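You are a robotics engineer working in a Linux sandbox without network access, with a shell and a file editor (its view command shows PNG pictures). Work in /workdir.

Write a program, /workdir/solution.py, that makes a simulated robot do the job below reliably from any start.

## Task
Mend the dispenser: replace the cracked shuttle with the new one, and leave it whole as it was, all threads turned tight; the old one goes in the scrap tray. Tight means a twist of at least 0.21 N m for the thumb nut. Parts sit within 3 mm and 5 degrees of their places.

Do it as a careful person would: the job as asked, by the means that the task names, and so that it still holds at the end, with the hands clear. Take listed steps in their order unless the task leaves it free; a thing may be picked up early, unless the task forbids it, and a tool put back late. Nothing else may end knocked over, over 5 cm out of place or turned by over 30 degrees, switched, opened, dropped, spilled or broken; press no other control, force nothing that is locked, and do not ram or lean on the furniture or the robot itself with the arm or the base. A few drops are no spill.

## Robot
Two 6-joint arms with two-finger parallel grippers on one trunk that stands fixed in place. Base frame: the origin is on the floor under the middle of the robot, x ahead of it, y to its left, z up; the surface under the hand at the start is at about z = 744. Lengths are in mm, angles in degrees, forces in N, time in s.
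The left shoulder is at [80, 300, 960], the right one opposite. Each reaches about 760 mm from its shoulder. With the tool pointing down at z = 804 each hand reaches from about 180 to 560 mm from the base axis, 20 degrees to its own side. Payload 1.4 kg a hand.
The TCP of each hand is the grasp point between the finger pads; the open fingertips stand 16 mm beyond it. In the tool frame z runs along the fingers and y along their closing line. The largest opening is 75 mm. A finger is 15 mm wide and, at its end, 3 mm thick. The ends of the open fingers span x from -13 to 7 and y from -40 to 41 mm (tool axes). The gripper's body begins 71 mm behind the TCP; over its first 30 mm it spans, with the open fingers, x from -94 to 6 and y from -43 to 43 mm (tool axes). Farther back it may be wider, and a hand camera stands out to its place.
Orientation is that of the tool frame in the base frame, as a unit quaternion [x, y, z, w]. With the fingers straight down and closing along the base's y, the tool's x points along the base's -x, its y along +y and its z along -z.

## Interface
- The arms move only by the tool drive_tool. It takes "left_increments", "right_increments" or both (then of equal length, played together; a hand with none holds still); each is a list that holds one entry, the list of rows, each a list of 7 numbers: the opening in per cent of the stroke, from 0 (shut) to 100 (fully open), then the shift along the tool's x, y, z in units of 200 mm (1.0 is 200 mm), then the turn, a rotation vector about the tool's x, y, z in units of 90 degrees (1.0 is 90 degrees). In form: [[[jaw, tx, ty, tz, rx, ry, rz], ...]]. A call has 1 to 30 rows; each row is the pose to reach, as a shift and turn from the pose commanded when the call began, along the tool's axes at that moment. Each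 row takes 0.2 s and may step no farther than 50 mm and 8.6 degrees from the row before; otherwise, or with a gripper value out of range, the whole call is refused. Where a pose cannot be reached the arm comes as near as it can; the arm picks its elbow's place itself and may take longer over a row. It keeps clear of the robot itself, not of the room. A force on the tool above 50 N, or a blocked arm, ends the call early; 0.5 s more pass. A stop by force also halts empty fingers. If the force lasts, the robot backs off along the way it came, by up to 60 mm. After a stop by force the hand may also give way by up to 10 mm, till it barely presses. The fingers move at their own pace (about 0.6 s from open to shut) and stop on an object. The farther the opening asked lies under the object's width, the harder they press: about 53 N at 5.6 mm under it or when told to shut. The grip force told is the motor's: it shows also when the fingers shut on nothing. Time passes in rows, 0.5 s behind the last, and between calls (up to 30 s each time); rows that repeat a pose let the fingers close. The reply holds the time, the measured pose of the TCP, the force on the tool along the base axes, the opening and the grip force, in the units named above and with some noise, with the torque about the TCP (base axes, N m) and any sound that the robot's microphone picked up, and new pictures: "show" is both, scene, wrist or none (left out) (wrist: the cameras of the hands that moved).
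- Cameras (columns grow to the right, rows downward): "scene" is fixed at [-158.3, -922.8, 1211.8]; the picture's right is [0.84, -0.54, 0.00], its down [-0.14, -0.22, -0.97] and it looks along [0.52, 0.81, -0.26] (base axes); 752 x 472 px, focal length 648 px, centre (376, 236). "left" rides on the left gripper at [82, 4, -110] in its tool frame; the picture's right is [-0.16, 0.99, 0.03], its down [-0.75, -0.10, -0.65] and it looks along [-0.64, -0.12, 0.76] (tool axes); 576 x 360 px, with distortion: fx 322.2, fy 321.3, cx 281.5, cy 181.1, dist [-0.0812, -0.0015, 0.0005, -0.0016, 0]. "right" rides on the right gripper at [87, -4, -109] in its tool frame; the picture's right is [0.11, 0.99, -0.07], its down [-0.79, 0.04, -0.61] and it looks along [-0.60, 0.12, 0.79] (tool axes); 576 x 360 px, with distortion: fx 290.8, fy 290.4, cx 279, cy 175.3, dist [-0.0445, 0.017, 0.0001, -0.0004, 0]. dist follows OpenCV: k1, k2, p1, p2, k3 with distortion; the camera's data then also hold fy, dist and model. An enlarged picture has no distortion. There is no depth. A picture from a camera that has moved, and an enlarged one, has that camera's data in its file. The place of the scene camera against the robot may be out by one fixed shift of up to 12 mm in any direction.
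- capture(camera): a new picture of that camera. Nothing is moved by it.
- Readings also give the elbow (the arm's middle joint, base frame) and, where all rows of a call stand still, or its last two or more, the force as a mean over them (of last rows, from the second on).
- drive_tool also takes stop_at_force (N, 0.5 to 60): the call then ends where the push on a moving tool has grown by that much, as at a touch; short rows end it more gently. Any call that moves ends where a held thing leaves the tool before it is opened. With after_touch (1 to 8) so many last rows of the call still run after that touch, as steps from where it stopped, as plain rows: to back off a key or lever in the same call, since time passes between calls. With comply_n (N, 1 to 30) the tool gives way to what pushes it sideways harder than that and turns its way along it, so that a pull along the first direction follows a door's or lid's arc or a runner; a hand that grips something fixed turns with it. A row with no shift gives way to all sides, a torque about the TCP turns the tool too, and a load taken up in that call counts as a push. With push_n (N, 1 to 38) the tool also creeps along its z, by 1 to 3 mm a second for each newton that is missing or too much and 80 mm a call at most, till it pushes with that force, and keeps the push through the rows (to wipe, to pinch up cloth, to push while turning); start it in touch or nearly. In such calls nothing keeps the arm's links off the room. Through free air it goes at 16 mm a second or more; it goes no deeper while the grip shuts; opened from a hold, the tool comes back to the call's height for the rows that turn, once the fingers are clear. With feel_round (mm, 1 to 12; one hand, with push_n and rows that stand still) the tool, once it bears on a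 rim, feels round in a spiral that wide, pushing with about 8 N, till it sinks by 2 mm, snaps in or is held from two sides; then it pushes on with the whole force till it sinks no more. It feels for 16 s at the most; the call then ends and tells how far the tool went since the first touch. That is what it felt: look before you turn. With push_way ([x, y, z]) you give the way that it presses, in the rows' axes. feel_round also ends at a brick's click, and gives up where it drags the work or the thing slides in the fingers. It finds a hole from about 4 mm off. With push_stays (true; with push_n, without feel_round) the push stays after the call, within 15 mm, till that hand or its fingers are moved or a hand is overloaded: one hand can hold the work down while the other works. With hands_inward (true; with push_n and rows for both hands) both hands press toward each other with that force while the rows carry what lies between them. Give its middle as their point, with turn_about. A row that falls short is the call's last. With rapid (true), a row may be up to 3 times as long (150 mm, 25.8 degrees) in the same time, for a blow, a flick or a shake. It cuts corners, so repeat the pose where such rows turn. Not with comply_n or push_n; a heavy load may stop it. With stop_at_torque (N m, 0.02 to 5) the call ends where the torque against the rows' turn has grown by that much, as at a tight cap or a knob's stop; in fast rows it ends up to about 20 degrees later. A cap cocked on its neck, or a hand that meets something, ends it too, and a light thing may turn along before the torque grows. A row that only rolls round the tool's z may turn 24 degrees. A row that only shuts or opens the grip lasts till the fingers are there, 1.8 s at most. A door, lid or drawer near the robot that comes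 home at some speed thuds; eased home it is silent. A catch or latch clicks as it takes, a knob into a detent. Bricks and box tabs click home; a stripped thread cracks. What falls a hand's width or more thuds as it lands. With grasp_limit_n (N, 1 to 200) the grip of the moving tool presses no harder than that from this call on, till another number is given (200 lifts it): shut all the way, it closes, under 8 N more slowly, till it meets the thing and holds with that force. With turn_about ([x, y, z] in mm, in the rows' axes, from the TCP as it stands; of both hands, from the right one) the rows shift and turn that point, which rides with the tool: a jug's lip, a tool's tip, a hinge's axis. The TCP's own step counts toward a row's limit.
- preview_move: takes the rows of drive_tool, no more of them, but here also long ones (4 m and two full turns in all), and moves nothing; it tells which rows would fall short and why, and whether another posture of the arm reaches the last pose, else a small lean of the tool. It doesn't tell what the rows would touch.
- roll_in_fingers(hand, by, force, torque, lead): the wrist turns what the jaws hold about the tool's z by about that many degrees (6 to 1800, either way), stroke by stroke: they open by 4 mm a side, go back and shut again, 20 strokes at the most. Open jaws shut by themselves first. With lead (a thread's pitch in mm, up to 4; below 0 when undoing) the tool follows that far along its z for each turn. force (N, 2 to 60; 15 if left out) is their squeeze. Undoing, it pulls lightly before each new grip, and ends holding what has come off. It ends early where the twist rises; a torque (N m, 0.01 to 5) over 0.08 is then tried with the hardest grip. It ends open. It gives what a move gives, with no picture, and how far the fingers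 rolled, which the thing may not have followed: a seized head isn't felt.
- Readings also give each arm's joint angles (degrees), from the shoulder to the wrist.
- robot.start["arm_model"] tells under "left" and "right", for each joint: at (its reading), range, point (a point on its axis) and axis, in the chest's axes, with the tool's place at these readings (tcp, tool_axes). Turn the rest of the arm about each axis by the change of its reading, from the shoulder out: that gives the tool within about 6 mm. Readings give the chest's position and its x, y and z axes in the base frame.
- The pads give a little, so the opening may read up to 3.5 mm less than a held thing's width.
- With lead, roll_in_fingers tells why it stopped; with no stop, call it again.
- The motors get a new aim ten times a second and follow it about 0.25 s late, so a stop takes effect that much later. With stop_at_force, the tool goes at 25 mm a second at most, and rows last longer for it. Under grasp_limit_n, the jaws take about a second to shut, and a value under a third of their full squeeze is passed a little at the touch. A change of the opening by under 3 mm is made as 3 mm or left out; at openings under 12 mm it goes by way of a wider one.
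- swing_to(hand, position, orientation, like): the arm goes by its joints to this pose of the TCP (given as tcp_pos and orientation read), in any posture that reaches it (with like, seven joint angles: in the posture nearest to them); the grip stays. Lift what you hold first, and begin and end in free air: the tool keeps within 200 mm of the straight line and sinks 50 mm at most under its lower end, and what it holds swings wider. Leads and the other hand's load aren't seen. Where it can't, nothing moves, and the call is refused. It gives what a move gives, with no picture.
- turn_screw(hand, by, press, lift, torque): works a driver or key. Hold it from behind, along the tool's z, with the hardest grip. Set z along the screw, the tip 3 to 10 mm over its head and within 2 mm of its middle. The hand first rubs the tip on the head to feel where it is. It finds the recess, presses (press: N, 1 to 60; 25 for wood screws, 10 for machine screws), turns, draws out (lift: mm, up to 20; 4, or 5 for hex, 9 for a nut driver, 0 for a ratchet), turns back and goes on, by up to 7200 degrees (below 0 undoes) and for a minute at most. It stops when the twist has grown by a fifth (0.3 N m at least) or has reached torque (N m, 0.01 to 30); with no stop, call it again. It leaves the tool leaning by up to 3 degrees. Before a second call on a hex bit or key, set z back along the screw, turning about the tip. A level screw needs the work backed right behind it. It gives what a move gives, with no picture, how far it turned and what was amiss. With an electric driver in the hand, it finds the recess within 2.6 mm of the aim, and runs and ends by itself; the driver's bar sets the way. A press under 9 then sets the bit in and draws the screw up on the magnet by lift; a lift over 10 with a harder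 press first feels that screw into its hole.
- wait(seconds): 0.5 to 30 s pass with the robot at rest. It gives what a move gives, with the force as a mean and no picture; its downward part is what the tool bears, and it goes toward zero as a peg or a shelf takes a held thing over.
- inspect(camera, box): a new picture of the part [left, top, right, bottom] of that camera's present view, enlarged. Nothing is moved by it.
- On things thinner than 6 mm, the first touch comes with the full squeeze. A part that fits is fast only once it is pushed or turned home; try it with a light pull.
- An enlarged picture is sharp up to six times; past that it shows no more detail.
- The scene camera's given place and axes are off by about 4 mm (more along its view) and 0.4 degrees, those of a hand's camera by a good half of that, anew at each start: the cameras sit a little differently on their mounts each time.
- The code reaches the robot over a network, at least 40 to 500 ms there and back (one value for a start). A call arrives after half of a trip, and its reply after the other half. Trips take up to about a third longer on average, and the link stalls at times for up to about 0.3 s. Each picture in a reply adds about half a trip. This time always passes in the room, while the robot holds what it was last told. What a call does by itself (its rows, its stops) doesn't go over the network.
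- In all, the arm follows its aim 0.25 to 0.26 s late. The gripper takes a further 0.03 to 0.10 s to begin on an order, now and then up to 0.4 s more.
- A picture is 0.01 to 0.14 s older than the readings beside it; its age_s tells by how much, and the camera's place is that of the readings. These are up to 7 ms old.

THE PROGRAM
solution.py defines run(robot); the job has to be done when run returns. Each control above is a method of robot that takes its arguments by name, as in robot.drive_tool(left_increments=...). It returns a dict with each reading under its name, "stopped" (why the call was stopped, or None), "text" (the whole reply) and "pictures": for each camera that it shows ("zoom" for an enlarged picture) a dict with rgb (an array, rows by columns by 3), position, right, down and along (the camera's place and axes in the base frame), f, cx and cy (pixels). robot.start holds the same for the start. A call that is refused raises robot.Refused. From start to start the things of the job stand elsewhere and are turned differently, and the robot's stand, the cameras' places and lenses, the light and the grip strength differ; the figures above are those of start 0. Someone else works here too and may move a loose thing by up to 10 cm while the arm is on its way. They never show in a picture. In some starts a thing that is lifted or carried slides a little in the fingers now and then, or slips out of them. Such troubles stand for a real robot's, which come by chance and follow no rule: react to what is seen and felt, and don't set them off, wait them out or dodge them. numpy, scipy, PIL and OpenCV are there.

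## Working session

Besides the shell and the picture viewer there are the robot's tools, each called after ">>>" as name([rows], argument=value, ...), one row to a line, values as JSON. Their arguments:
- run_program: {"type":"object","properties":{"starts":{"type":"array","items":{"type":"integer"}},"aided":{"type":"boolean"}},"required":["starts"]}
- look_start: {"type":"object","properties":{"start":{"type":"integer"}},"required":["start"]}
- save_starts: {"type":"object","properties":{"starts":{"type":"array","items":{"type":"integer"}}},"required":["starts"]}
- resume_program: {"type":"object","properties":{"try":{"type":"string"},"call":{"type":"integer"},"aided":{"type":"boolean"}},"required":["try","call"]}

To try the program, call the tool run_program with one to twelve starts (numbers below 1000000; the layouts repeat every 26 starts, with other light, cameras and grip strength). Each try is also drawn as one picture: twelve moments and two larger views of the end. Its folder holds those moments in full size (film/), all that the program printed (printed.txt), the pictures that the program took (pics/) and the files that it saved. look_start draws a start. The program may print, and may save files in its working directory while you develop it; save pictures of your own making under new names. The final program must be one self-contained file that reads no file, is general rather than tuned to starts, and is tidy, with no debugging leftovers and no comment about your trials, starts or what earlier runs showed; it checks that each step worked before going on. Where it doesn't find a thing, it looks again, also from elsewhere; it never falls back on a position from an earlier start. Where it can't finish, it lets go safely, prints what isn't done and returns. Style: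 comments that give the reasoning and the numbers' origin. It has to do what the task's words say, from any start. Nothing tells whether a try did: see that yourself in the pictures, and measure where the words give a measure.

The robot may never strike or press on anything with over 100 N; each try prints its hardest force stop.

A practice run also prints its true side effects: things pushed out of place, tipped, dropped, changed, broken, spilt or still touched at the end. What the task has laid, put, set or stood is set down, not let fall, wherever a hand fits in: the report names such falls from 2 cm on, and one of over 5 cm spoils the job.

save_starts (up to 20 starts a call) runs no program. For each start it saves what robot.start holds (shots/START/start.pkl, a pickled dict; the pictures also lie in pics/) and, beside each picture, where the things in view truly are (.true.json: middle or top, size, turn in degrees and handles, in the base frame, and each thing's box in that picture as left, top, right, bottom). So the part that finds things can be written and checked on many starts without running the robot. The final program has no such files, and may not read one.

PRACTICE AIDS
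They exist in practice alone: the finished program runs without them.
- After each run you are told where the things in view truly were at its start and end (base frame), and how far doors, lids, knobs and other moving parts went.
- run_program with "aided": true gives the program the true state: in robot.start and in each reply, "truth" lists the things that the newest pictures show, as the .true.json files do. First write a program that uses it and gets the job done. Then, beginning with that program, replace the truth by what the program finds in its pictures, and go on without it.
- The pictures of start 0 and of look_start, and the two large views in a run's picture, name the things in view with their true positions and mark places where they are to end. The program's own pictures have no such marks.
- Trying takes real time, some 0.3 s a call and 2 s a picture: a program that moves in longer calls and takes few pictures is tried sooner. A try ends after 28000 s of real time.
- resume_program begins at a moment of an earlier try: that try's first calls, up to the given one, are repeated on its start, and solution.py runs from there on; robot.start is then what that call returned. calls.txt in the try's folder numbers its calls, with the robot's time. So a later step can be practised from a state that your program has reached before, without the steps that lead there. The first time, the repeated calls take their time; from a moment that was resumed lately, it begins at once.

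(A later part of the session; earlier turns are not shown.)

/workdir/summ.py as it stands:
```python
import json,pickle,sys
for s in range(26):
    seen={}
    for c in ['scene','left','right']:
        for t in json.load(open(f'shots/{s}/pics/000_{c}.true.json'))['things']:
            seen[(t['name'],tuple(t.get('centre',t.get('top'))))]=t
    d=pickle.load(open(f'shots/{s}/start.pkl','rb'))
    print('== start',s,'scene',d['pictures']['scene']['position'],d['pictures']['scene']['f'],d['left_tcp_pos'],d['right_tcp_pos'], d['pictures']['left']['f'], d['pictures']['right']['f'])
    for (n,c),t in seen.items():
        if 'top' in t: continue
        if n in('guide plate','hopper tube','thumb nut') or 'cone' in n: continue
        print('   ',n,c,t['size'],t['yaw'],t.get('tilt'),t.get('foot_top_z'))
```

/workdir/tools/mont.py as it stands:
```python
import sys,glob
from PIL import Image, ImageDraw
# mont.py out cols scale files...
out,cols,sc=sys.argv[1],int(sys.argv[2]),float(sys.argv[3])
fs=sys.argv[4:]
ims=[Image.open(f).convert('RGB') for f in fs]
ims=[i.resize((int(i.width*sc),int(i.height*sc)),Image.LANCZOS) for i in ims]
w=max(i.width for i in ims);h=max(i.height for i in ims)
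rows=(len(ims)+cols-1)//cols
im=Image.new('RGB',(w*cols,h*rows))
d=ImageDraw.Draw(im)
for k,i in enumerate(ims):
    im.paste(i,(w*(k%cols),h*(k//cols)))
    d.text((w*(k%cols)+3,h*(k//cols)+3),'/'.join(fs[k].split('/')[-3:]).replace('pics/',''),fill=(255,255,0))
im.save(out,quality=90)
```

```bash
cd /workdir && python3 tools/mont.py /tmp/m.jpg 2 0.7 runs/009_start16/o0006_cal.jpg runs/009_start16/o0078_at.jpg runs/009_start16/o0143_nut.jpg runs/009_start16/o0169_off.jpg && python3 summ.py | cut -c1-220
```

```text
== start 0 scene [-158.3 -922.8 1211.8] 648.4 [396.6, 299.2, 883.8] [392.6, -299.6, 884.0] 322.2 290.8
    dispenser base (520.0, 206.0, 829.0) [139.0, 169.0, 170.0] -48.0 0 [744.0, 914.0]
    shuttle (540.0, 14.0, 760.0) [33.0, 130.0, 31.0] 43.0 0 [745.0, 776.0]
    top plate (524.0, 210.0, 905.0) [130.0, 54.0, 33.0] -48.0 0 [888.0, 921.0]
    cracked shuttle (526.0, 212.0, 812.0) [33.0, 130.0, 31.0] -48.0 0 [796.0, 827.0]
    scrap tray (512.0, -153.0, 760.0) [117.0, 172.0, 30.0] -87.0 0 [744.0, 775.0]
    folded pink t-shirt (516.0, -571.0, 774.0) [163.0, 178.0, 20.0] -86.0 0 [763.0, 786.0]
    folded pink t-shirt (520.0, -578.0, 754.0) [163.0, 178.0, 20.0] -89.0 0 [743.0, 766.0]
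    spinner leaflet (796.0, 465.0, 873.0) [406.0, 186.0, 256.0] 92.0 0 [744.0, 1001.0]
== start 1 scene [ 124.  1074.8 1174. ] 648.4 [319.3, 231.9, 1030.5] [395.8, -301.0, 883.4] 311.9 323.5
    dispenser base (506.0, 147.0, 816.0) [127.0, 155.0, 156.0] -97.0 0 [738.0, 894.0]
    shuttle (642.0, 201.0, 752.0) [30.0, 120.0, 29.0] 18.0 0 [738.0, 767.0]
    top plate (511.0, 146.0, 885.0) [120.0, 49.0, 30.0] -97.0 0 [870.0, 900.0]
    cracked shuttle (514.0, 146.0, 800.0) [30.0, 120.0, 29.0] -97.0 0 [786.0, 814.0]
    scrap tray (542.0, -167.0, 753.0) [102.0, 181.0, 29.0] -73.0 0 [738.0, 767.0]
    folded pink t-shirt (499.0, -558.0, 768.0) [163.0, 178.0, 20.0] -89.0 0 [756.0, 780.0]
    folded pink t-shirt (503.0, -565.0, 748.0) [163.0, 178.0, 20.0] -91.0 0 [736.0, 760.0]
== start 2 scene [-148.2 -841.9 2103.7] 648.4 [392.0, 299.5, 890.4] [397.3, -301.3, 883.5] 321.2 285.9
    dispenser base (535.0, 145.0, 823.0) [124.0, 151.0, 152.0] -127.0 0 [747.0, 899.0]
    shuttle (527.0, -105.0, 761.0) [30.0, 117.0, 28.0] -94.0 0 [747.0, 775.0]
    top plate (539.0, 142.0, 890.0) [117.0, 48.0, 30.0] -127.0 0 [875.0, 905.0]
    cracked shuttle (541.0, 141.0, 807.0) [30.0, 117.0, 28.0] -127.0 0 [793.0, 821.0]
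    scrap tray (512.0, -236.0, 762.0) [102.0, 164.0, 30.0] -87.0 0 [747.0, 777.0]
    folded pink t-shirt (473.0, -671.0, 777.0) [163.0, 178.0, 20.0] -88.0 0 [765.0, 788.0]
    folded pink t-shirt (477.0, -678.0, 757.0) [163.0, 178.0, 20.0] -90.0 0 [745.0, 768.0]
    spinner leaflet (779.0, 358.0, 870.0) [390.0, 179.0, 247.0] 91.0 0 [747.0, 993.0]
    dispenser leaflet (776.0, -73.0, 870.0) [390.0, 179.0, 247.0] -81.0 0 [747.0, 993.0]
    kit leaflet (773.0, -516.0, 870.0) [390.0, 179.0, 247.0] 110.0 0 [747.0, 993.0]
== start 3 scene [ 324.5  673.8 1356.9] 648.4 [272.2, 194.2, 1031.8] [392.8, -300.8, 884.3] 294.0 306.0
    dispenser base (532.0, 180.0, 813.0) [134.0, 163.0, 164.0] -73.0 0 [731.0, 895.0]
    shuttle (535.0, -27.0, 746.0) [32.0, 126.0, 30.0] -84.0 0 [731.0, 761.0]
    top plate (537.0, 182.0, 885.0) [126.0, 52.0, 32.0] -73.0 0 [869.0, 901.0]
    cracked shuttle (540.0, 183.0, 796.0) [32.0, 126.0, 30.0] -73.0 0 [781.0, 811.0]
    scrap tray (537.0, -222.0, 746.0) [109.0, 161.0, 30.0] -76.0 0 [731.0, 761.0]
    folded pink t-shirt (544.0, -633.0, 761.0) [163.0, 178.0, 20.0] -84.0 0 [749.0, 772.0]
    folded pink t-shirt (548.0, -640.0, 741.0) [163.0, 178.0, 20.0] -87.0 0 [729.0, 752.0]
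== start 4 scene [ 172.9 -174.5 1727.3] 518.0 [396.5, 297.9, 883.5] [395.9, -302.4, 883.7] 286.3 289.5
    dispenser base (466.0, 187.0, 820.0) [139.0, 169.0, 170.0] -77.0 0 [735.0, 905.0]
    shuttle (391.0, -6.0, 751.0) [33.0, 130.0, 31.0] 35.0 0 [735.0, 766.0]
    top plate (471.0, 188.0, 896.0) [130.0, 54.0, 33.0] -77.0 0 [879.0, 912.0]
    cracked shuttle (474.0, 189.0, 803.0) [33.0, 130.0, 31.0] -77.0 0 [787.0, 818.0]
    scrap tray (478.0, -242.0, 749.0) [119.0, 166.0, 28.0] -105.0 0 [735.0, 763.0]
    folded pink t-shirt (397.0, -685.0, 745.0) [163.0, 178.0, 20.0] -96.0 0 [734.0, 757.0]
    dispenser leaflet (764.0, -125.0, 874.0) [439.0, 201.0, 277.0] -95.0 0 [735.0, 1013.0]
    spinner leaflet (805.0, 314.0, 874.0) [439.0, 201.0, 277.0] 85.0 0 [735.0, 1013.0]
== start 5 scene [ 241.5 -470.6 1527.8] 434.5 [397.4, 300.4, 883.5] [398.1, -302.0, 883.8] 333.4 337.8
    dispenser base (486.0, 252.0, 826.0) [125.0, 151.0, 153.0] -143.0 0 [750.0, 902.0]
    shuttle (437.0, -6.0, 764.0) [30.0, 117.0, 28.0] 146.0 0 [750.0, 778.0]
    top plate (489.0, 248.0, 894.0) [117.0, 48.0, 30.0] -143.0 0 [879.0, 908.0]
    cracked shuttle (490.0, 245.0, 810.0) [30.0, 117.0, 28.0] -143.0 0 [796.0, 824.0]
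    scrap tray (540.0, -163.0, 765.0) [107.0, 179.0, 31.0] -73.0 0 [750.0, 780.0]
    folded pink t-shirt (534.0, -556.0, 780.0) [163.0, 178.0, 20.0] -83.0 0 [768.0, 791.0]
    folded pink t-shirt (539.0, -563.0, 760.0) [163.0, 178.0, 20.0] -85.0 0 [748.0, 771.0]
    spinner leaflet (744.0, 496.0, 883.0) [422.0, 194.0, 267.0] 96.0 0 [750.0, 1017.0]
== start 6 scene [ 282.5 -716.6 1328.8] 483.9 [294.8, 161.1, 1028.4] [252.6, -105.5, 1028.2] 341.1 352.7
    dispenser base (536.0, 95.0, 812.0) [129.0, 156.0, 158.0] -64.0 0 [733.0, 891.0]
    shuttle (355.0, 50.0, 748.0) [31.0, 121.0, 29.0] -162.0 0 [733.0, 762.0]
    top plate (541.0, 97.0, 882.0) [121.0, 50.0, 31.0] -64.0 0 [866.0, 897.0]
    cracked shuttle (543.0, 98.0, 796.0) [31.0, 121.0, 29.0] -64.0 0 [781.0, 810.0]
    scrap tray (476.0, -212.0, 748.0) [117.0, 177.0, 29.0] -99.0 0 [733.0, 762.0]
== start 7 scene [ 250.2 -173.4 1684. ] 491.1 [397.3, 297.5, 884.0] [397.0, -302.2, 883.6] 328.7 315.2
    dispenser base (532.0, 144.0, 824.0) [141.0, 172.0, 173.0] -91.0 0 [738.0, 911.0]
    shuttle (482.0, -33.0, 754.0) [34.0, 133.0, 32.0] -140.0 0 [738.0, 769.0]
    top plate (537.0, 144.0, 901.0) [133.0, 55.0, 34.0] -91.0 0 [884.0, 918.0]
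    cracked shuttle (541.0, 144.0, 806.0) [34.0, 133.0, 32.0] -91.0 0 [790.0, 822.0]
    scrap tray (514.0, -184.0, 752.0) [107.0, 178.0, 28.0] -102.0 0 [738.0, 765.0]
    folded pink t-shirt (482.0, -597.0, 768.0) [163.0, 178.0, 20.0] -89.0 0 [756.0, 779.0]
    folded pink t-shirt (486.0, -605.0, 748.0) [163.0, 178.0, 20.0] -92.0 0 [736.0, 759.0]
    kit leaflet (766.0, -482.0, 876.0) [439.0, 201.0, 277.0] 103.0 0 [738.0, 1015.0]
== start 8 scene [  38.6  -12.8 1492.1] 322.1 [396.8, 302.0, 883.6] [395.6, -300.1, 883.7] 348.9 324.3
    dispenser base (453.0, 181.0, 827.0) [140.0, 171.0, 172.0] -63.0 0 [741.0, 913.0]
    shuttle (396.0, 0.0, 757.0) [33.0, 132.0, 31.0] -149.0 0 [741.0, 772.0]
    top plate (458.0, 184.0, 903.0) [132.0, 54.0, 33.0] -63.0 0 [886.0, 920.0]
    cracked shuttle (461.0, 186.0, 809.0) [33.0, 132.0, 31.0] -63.0 0 [793.0, 825.0]
    scrap tray (406.0, -152.0, 756.0) [103.0, 174.0, 29.0] -108.0 0 [741.0, 770.0]
    folded pink t-shirt (319.0, -586.0, 771.0) [163.0, 178.0, 20.0] -94.0 0 [759.0, 783.0]
    kit leaflet (616.0, -521.0, 877.0) [431.0, 198.0, 272.0] 70.0 0 [741.0, 1013.0]
    folded pink t-shirt (322.0, -593.0, 751.0) [163.0, 178.0, 20.0] -97.0 0 [739.0, 763.0]
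    spinner leaflet (736.0, 403.0, 877.0) [431.0, 198.0, 272.0] 85.0 0 [741.0, 1013.0]
    dispenser leaflet (692.0, -35.0, 877.0) [431.0, 198.0, 272.0] -95.0 0 [741.0, 1013.0]
== start 9 scene [-196.2 1243.3 1751.4] 648.4 [306.2, 299.4, 884.5] [392.4, -299.5, 884.3] 288.7 288.3
    dispenser base (461.0, 255.0, 830.0) [132.0, 160.0, 161.0] -4.0 0 [749.0, 910.0]
    shuttle (582.0, 75.0, 764.0) [31.0, 124.0, 29.0] -7.0 0 [749.0, 779.0]
    top plate (462.0, 260.0, 901.0) [124.0, 51.0, 31.0] -4.0 0 [885.0, 917.0]
    cracked shuttle (462.0, 263.0, 813.0) [31.0, 124.0, 29.0] -4.0 0 [798.0, 828.0]
    folded pink t-shirt (469.0, -579.0, 779.0) [163.0, 178.0, 20.0] -88.0 0 [767.0, 791.0]
    folded pink t-shirt (473.0, -587.0, 759.0) [163.0, 178.0, 20.0] -90.0 0 [747.0, 771.0]
    scrap tray (425.0, 19.0, 763.0) [117.0, 178.0, 28.0] -104.0 0 [749.0, 777.0]
== start 10 scene [ 267.5  -64.3 1762.1] 648.4 [398.8, 297.6, 884.0] [395.9, -302.2, 883.7] 341.2 297.5
    dispenser base (503.0, 87.0, 830.0) [134.0, 163.0, 164.0] -113.0 0 [748.0, 912.0]
    shuttle (544.0, -119.0, 763.0) [32.0, 126.0, 30.0] 125.0 0 [748.0, 778.0]
    top plate (508.0, 85.0, 903.0) [126.0, 52.0, 32.0] -113.0 0 [887.0, 919.0]
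    cracked shuttle (511.0, 84.0, 813.0) [32.0, 126.0, 30.0] -113.0 0 [798.0, 828.0]
    scrap tray (569.0, -261.0, 764.0) [115.0, 178.0, 31.0] -97.0 0 [748.0, 779.0]
    folded pink t-shirt (533.0, -680.0, 778.0) [163.0, 178.0, 20.0] -86.0 0 [766.0, 790.0]
    spinner leaflet (808.0, 357.0, 887.0) [439.0, 201.0, 277.0] 93.0 0 [748.0, 1025.0]
    folded pink t-shirt (538.0, -688.0, 758.0) [163.0, 178.0, 20.0] -89.0 0 [746.0, 770.0]
== start 11 scene [  31.2    7.8 1482.4] 355.2 [395.1, 296.5, 887.5] [396.8, -301.3, 883.7] 313.0 291.2
    dispenser base (513.0, 182.0, 830.0) [141.0, 171.0, 172.0] -110.0 0 [744.0, 916.0]
    shuttle (567.0, 0.0, 760.0) [34.0, 132.0, 32.0] 33.0 0 [744.0, 775.0]
    top plate (518.0, 180.0, 906.0) [132.0, 55.0, 34.0] -110.0 0 [889.0, 923.0]
    cracked shuttle (521.0, 179.0, 812.0) [34.0, 132.0, 32.0] -110.0 0 [796.0, 828.0]
    scrap tray (491.0, -174.0, 759.0) [114.0, 165.0, 30.0] -93.0 0 [744.0, 774.0]
    folded pink t-shirt (411.0, -600.0, 774.0) [163.0, 178.0, 20.0] -94.0 0 [762.0, 785.0]
    folded pink t-shirt (414.0, -608.0, 754.0) [163.0, 178.0, 20.0] -97.0 0 [742.0, 765.0]
    kit leaflet (778.0, -495.0, 867.0) [391.0, 179.0, 247.0] 84.0 0 [744.0, 991.0]
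    dispenser leaflet (764.0, -45.0, 867.0) [391.0, 179.0, 247.0] -89.0 0 [744.0, 991.0]
== start 12 scene [ -44.   755.6 1085.6] 647.7 [214.0, 331.1, 1024.5] [397.1, -302.5, 883.5] 306.4 347.0
    dispenser base (405.0, 291.0, 811.0) [126.0, 154.0, 155.0] -101.0 0 [734.0, 888.0]
    shuttle (353.0, 110.0, 748.0) [30.0, 119.0, 28.0] 133.0 0 [734.0, 762.0]
    top plate (410.0, 290.0, 880.0) [119.0, 49.0, 30.0] -101.0 0 [865.0, 895.0]
    cracked shuttle (413.0, 289.0, 795.0) [30.0, 119.0, 28.0] -101.0 0 [781.0, 809.0]
    scrap tray (399.0, -139.0, 750.0) [109.0, 162.0, 32.0] -106.0 0 [734.0, 766.0]
    folded pink t-shirt (331.0, -562.0, 764.0) [163.0, 178.0, 20.0] -91.0 0 [752.0, 775.0]
    folded pink t-shirt (335.0, -569.0, 744.0) [163.0, 178.0, 20.0] -94.0 0 [732.0, 755.0]
    kit leaflet (657.0, -464.0, 872.0) [439.0, 201.0, 277.0] 94.0 0 [734.0, 1011.0]
    dispenser leaflet (676.0, 8.0, 872.0) [439.0, 201.0, 277.0] -92.0 0 [734.0, 1011.0]
== start 13 scene [-174.6  102.9 1440.5] 648.4 [397.3, 299.6, 883.8] [397.3, -299.5, 883.6] 322.5 302.9
    dispenser base (465.0, 57.0, 833.0) [136.0, 165.0, 166.0] -35.0 0 [750.0, 916.0]
    shuttle (626.0, -78.0, 765.0) [32.0, 127.0, 30.0] 130.0 0 [750.0, 780.0]
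    top plate (468.0, 61.0, 906.0) [127.0, 53.0, 32.0] -35.0 0 [890.0, 922.0]
    cracked shuttle (469.0, 64.0, 816.0) [32.0, 127.0, 30.0] -35.0 0 [800.0, 831.0]
    spinner leaflet (532.0, 503.0, 888.0) [439.0, 201.0, 277.0] 130.0 0 [750.0, 1027.0]
    scrap tray (712.0, -135.0, 764.0) [116.0, 182.0, 28.0] -41.0 0 [750.0, 778.0]
    dispenser leaflet (812.0, 163.0, 888.0) [439.0, 201.0, 277.0] -50.0 0 [750.0, 1027.0]
== start 14 scene [ 189.7 -128.8 1703.8] 450.5 [306.5, 298.5, 884.4] [306.6, -299.1, 884.7] 331.4 311.7
    dispenser base (457.0, 240.0, 825.0) [137.0, 166.0, 167.0] -174.0 0 [741.0, 909.0]
    shuttle (416.0, 52.0, 757.0) [33.0, 129.0, 31.0] 97.0 0 [741.0, 772.0]
    top plate (458.0, 234.0, 899.0) [129.0, 53.0, 33.0] -174.0 0 [883.0, 915.0]
    cracked shuttle (458.0, 231.0, 808.0) [33.0, 129.0, 31.0] -174.0 0 [792.0, 823.0]
    folded pink t-shirt (364.0, -532.0, 771.0) [163.0, 178.0, 20.0] -94.0 0 [760.0, 783.0]
    folded pink t-shirt (367.0, -539.0, 751.0) [163.0, 178.0, 20.0] -96.0 0 [740.0, 763.0]
    scrap tray (458.0, -101.0, 756.0) [115.0, 157.0, 29.0] -110.0 0 [741.0, 770.0]
    kit leaflet (648.0, -426.0, 875.0) [422.0, 194.0, 267.0] 130.0 0 [741.0, 1008.0]
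== start 15 scene [ 450.7 -505.9 1583.5] 575.7 [392.0, 301.0, 890.8] [396.0, -302.5, 883.5] 310.2 324.9
    dispenser base (405.0, 115.0, 826.0) [127.0, 155.0, 156.0] -54.0 0 [748.0, 904.0]
    shuttle (506.0, -22.0, 762.0) [30.0, 120.0, 29.0] -46.0 0 [748.0, 777.0]
    top plate (409.0, 119.0, 895.0) [120.0, 49.0, 30.0] -54.0 0 [880.0, 910.0]
    cracked shuttle (411.0, 120.0, 810.0) [30.0, 120.0, 29.0] -54.0 0 [796.0, 824.0]
    spinner leaflet (425.0, 547.0, 886.0) [435.0, 200.0, 275.0] 135.0 0 [748.0, 1023.0]
    dispenser leaflet (732.0, 232.0, 886.0) [435.0, 200.0, 275.0] -45.0 0 [748.0, 1023.0]
    scrap tray (649.0, -70.0, 763.0) [110.0, 163.0, 30.0] -53.0 0 [748.0, 778.0]
== start 16 scene [ 132.2  279.7 2015.8] 648.4 [397.5, 302.4, 884.1] [396.1, -302.3, 883.6] 341.6 331.4
    dispenser base (522.0, 196.0, 818.0) [135.0, 164.0, 165.0] -61.0 0 [736.0, 901.0]
    shuttle (469.0, -54.0, 751.0) [32.0, 127.0, 30.0] 78.0 0 [736.0, 766.0]
    top plate (527.0, 198.0, 891.0) [127.0, 52.0, 32.0] -61.0 0 [875.0, 907.0]
    cracked shuttle (529.0, 200.0, 801.0) [32.0, 127.0, 30.0] -61.0 0 [786.0, 816.0]
    scrap tray (532.0, -173.0, 751.0) [109.0, 184.0, 30.0] -77.0 0 [736.0, 766.0]
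    folded pink t-shirt (546.0, -582.0, 766.0) [163.0, 178.0, 20.0] -83.0 0 [754.0, 778.0]
    folded pink t-shirt (551.0, -588.0, 746.0) [163.0, 178.0, 20.0] -86.0 0 [734.0, 758.0]
    spinner leaflet (769.0, 468.0, 868.0) [419.0, 192.0, 265.0] 96.0 0 [736.0, 1001.0]
== start 17 scene [ 469.4 -575.8 1560. ] 520.2 [306.5, 300.6, 884.2] [397.2, -302.6, 883.4] 326.7 293.7
    dispenser base (434.0, 78.0, 824.0) [143.0, 174.0, 176.0] -106.0 0 [736.0, 911.0]
    shuttle (532.0, -74.0, 752.0) [34.0, 135.0, 32.0] -75.0 0 [736.0, 768.0]
    top plate (440.0, 76.0, 901.0) [135.0, 56.0, 34.0] -106.0 0 [884.0, 919.0]
    cracked shuttle (443.0, 75.0, 805.0) [34.0, 135.0, 32.0] -106.0 0 [789.0, 821.0]
    spinner leaflet (402.0, 483.0, 872.0) [432.0, 198.0, 273.0] 135.0 0 [736.0, 1009.0]
    scrap tray (642.0, -152.0, 751.0) [113.0, 163.0, 30.0] -51.0 0 [736.0, 766.0]
    dispenser leaflet (710.0, 169.0, 872.0) [432.0, 198.0, 273.0] -45.0 0 [736.0, 1009.0]
== start 18 scene [  78.8 -516.9 1880.3] 648.4 [304.4, 250.4, 1032.7] [397.1, -299.5, 883.2] 299.1 318.6
    dispenser base (529.0, 231.0, 820.0) [125.0, 152.0, 153.0] -165.0 0 [743.0, 896.0]
    shuttle (567.0, 72.0, 757.0) [30.0, 117.0, 28.0] 130.0 0 [743.0, 771.0]
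    top plate (530.0, 226.0, 887.0) [117.0, 48.0, 30.0] -165.0 0 [873.0, 902.0]
    cracked shuttle (531.0, 223.0, 804.0) [30.0, 117.0, 28.0] -165.0 0 [790.0, 818.0]
    scrap tray (516.0, -92.0, 759.0) [108.0, 161.0, 32.0] -127.0 0 [743.0, 775.0]
    folded pink t-shirt (503.0, -608.0, 773.0) [163.0, 178.0, 20.0] -86.0 0 [762.0, 785.0]
    folded pink t-shirt (508.0, -615.0, 753.0) [163.0, 178.0, 20.0] -89.0 0 [742.0, 765.0]
== start 19 scene [ 296.4 -114.9 1736.5] 536.6 [396.7, 297.9, 883.9] [397.0, -299.3, 883.6] 281.9 300.3
    dispenser base (530.0, 145.0, 825.0) [129.0, 157.0, 158.0] -85.0 0 [746.0, 903.0]
    shuttle (562.0, -81.0, 760.0) [31.0, 121.0, 29.0] -91.0 0 [746.0, 775.0]
    top plate (536.0, 146.0, 894.0) [121.0, 50.0, 31.0] -85.0 0 [879.0, 910.0]
    cracked shuttle (538.0, 146.0, 808.0) [31.0, 121.0, 29.0] -85.0 0 [794.0, 823.0]
    scrap tray (550.0, -239.0, 760.0) [112.0, 172.0, 29.0] -88.0 0 [746.0, 774.0]
    folded pink t-shirt (498.0, -658.0, 776.0) [163.0, 178.0, 20.0] -88.0 0 [764.0, 787.0]
    folded pink t-shirt (503.0, -665.0, 756.0) [163.0, 178.0, 20.0] -90.0 0 [744.0, 767.0]
    spinner leaflet (801.0, 372.0, 884.0) [439.0, 201.0, 277.0] 91.0 0 [746.0, 1023.0]
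== start 20 scene [ -598.6 -1716.9  1270.7] 648.4 [396.4, 300.3, 883.7] [396.3, -299.5, 883.6] 335.7 319.9
    dispenser base (530.0, 122.0, 818.0) [131.0, 159.0, 160.0] -93.0 0 [738.0, 898.0]
    shuttle (487.0, -36.0, 753.0) [31.0, 123.0, 29.0] 77.0 0 [738.0, 767.0]
    top plate (535.0, 122.0, 889.0) [123.0, 51.0, 31.0] -93.0 0 [874.0, 905.0]
    cracked shuttle (538.0, 122.0, 802.0) [31.0, 123.0, 29.0] -93.0 0 [787.0, 816.0]
    scrap tray (476.0, -214.0, 753.0) [102.0, 174.0, 30.0] -98.0 0 [738.0, 768.0]
    folded pink t-shirt (424.0, -636.0, 768.0) [163.0, 178.0, 20.0] -91.0 0 [756.0, 780.0]
    folded pink t-shirt (428.0, -643.0, 748.0) [163.0, 178.0, 20.0] -94.0 0 [736.0, 760.0]
    spinner leaflet (789.0, 373.0, 877.0) [439.0, 201.0, 277.0] 88.0 0 [738.0, 1015.0]
    dispenser leaflet (769.0, -66.0, 877.0) [439.0, 201.0, 277.0] -92.0 0 [738.0, 1015.0]
    kit leaflet (776.0, -509.0, 877.0) [439.0, 201.0, 277.0] 87.0 0 [738.0, 1015.0]
== start 21 scene [ 152.1  736.1 1211.6] 633.6 [306.6, 300.3, 885.2] [396.9, -299.2, 884.5] 277.8 308.4
    dispenser base (485.0, 218.0, 835.0) [139.0, 169.0, 170.0] -62.0 0 [750.0, 920.0]
    shuttle (545.0, 45.0, 765.0) [33.0, 131.0, 31.0] 80.0 0 [750.0, 781.0]
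    top plate (490.0, 221.0, 910.0) [131.0, 54.0, 33.0] -62.0 0 [894.0, 927.0]
    cracked shuttle (493.0, 222.0, 817.0) [33.0, 131.0, 31.0] -62.0 0 [802.0, 833.0]
    scrap tray (494.0, -181.0, 764.0) [114.0, 158.0, 29.0] -106.0 0 [750.0, 779.0]
    folded pink t-shirt (472.0, -613.0, 780.0) [163.0, 178.0, 20.0] -87.0 0 [768.0, 791.0]
    folded pink t-shirt (477.0, -620.0, 760.0) [163.0, 178.0, 20.0] -90.0 0 [748.0, 771.0]
== start 22 scene [ 272.7   66.4 1700.5] 570.9 [394.7, 301.3, 886.2] [397.2, -302.3, 883.4] 289.1 299.6
    dispenser base (512.0, 139.0, 826.0) [131.0, 159.0, 160.0] -101.0 0 [746.0, 906.0]
    shuttle (553.0, -23.0, 761.0) [31.0, 123.0, 29.0] -136.0 0 [746.0, 775.0]
    top plate (517.0, 138.0, 897.0) [123.0, 51.0, 31.0] -101.0 0 [882.0, 913.0]
    cracked shuttle (520.0, 138.0, 809.0) [31.0, 123.0, 29.0] -101.0 0 [795.0, 824.0]
    scrap tray (515.0, -157.0, 762.0) [119.0, 159.0, 32.0] -108.0 0 [746.0, 778.0]
    folded pink t-shirt (464.0, -583.0, 776.0) [163.0, 178.0, 20.0] -90.0 0 [764.0, 788.0]
    folded pink t-shirt (468.0, -590.0, 756.0) [163.0, 178.0, 20.0] -93.0 0 [744.0, 767.0]
    kit leaflet (781.0, -465.0, 885.0) [439.0, 201.0, 277.0] 77.0 0 [746.0, 1023.0]
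== start 23 scene [  32.6   14.9 1485.2] 364.9 [395.7, 299.1, 885.3] [396.9, -302.5, 883.7] 332.6 339.7
    dispenser base (470.0, 229.0, 823.0) [126.0, 153.0, 154.0] -90.0 0 [746.0, 900.0]
    shuttle (409.0, -14.0, 760.0) [30.0, 118.0, 28.0] 108.0 0 [746.0, 774.0]
    top plate (475.0, 229.0, 891.0) [118.0, 49.0, 30.0] -90.0 0 [876.0, 906.0]
    cracked shuttle (478.0, 229.0, 807.0) [30.0, 118.0, 28.0] -90.0 0 [793.0, 821.0]
    scrap tray (460.0, -132.0, 760.0) [105.0, 170.0, 29.0] -97.0 0 [746.0, 775.0]
    folded pink t-shirt (424.0, -621.0, 776.0) [163.0, 178.0, 20.0] -90.0 0 [764.0, 787.0]
    folded pink t-shirt (428.0, -628.0, 756.0) [163.0, 178.0, 20.0] -93.0 0 [744.0, 767.0]
    spinner leaflet (772.0, 394.0, 884.0) [439.0, 201.0, 277.0] 89.0 0 [746.0, 1023.0]
    kit leaflet (746.0, -544.0, 884.0) [439.0, 201.0, 277.0] 75.0 0 [746.0, 1023.0]
    dispenser leaflet (759.0, -46.0, 884.0) [439.0, 201.0, 277.0] -91.0 0 [746.0, 1023.0]
== start 24 scene [ 582.4  534.9 1528.5] 648.4 [295.8, 154.7, 1029.1] [397.3, -301.1, 884.1] 366.5 340.3
    dispenser base (522.0, 117.0, 812.0) [131.0, 159.0, 160.0] -136.0 0 [732.0, 892.0]
    shuttle (403.0, -13.0, 747.0) [31.0, 123.0, 29.0] 160.0 0 [732.0, 761.0]
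    top plate (526.0, 113.0, 883.0) [123.0, 51.0, 31.0] -136.0 0 [868.0, 899.0]
    cracked shuttle (528.0, 111.0, 796.0) [31.0, 123.0, 29.0] -136.0 0 [781.0, 810.0]
    scrap tray (319.0, -152.0, 748.0) [108.0, 163.0, 31.0] -142.0 0 [732.0, 763.0]
    dispenser leaflet (619.0, -247.0, 871.0) [439.0, 201.0, 277.0] -139.0 0 [732.0, 1009.0]
    kit leaflet (276.0, -573.0, 871.0) [439.0, 201.0, 277.0] 15.0 0 [732.0, 1009.0]
== start 25 scene [  25.9   -7.8 1477.2] 341.9 [396.9, 298.8, 884.1] [396.7, -302.2, 883.7] 362.6 306.6
    dispenser base (497.0, 146.0, 817.0) [133.0, 162.0, 163.0] -112.0 0 [735.0, 898.0]
    shuttle (537.0, -97.0, 750.0) [32.0, 125.0, 30.0] -156.0 0 [735.0, 765.0]
    top plate (502.0, 144.0, 889.0) [125.0, 52.0, 32.0] -112.0 0 [873.0, 905.0]
    cracked shuttle (505.0, 142.0, 800.0) [32.0, 125.0, 30.0] -112.0 0 [785.0, 814.0]
    scrap tray (474.0, -245.0, 749.0) [103.0, 173.0, 29.0] -97.0 0 [735.0, 764.0]
    folded pink t-shirt (403.0, -636.0, 765.0) [163.0, 178.0, 20.0] -93.0 0 [753.0, 777.0]
    folded pink t-shirt (406.0, -644.0, 745.0) [163.0, 178.0, 20.0] -96.0 0 [733.0, 756.0]
    kit leaflet (706.0, -532.0, 869.0) [424.0, 194.0, 268.0] 82.0 0 [735.0, 1003.0]
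    spinner leaflet (803.0, 359.0, 869.0) [424.0, 194.0, 268.0] 86.0 0 [735.0, 1003.0]
    dispenser leaflet (767.0, -79.0, 869.0) [424.0, 194.0, 268.0] -94.0 0 [735.0, 1003.0]
```

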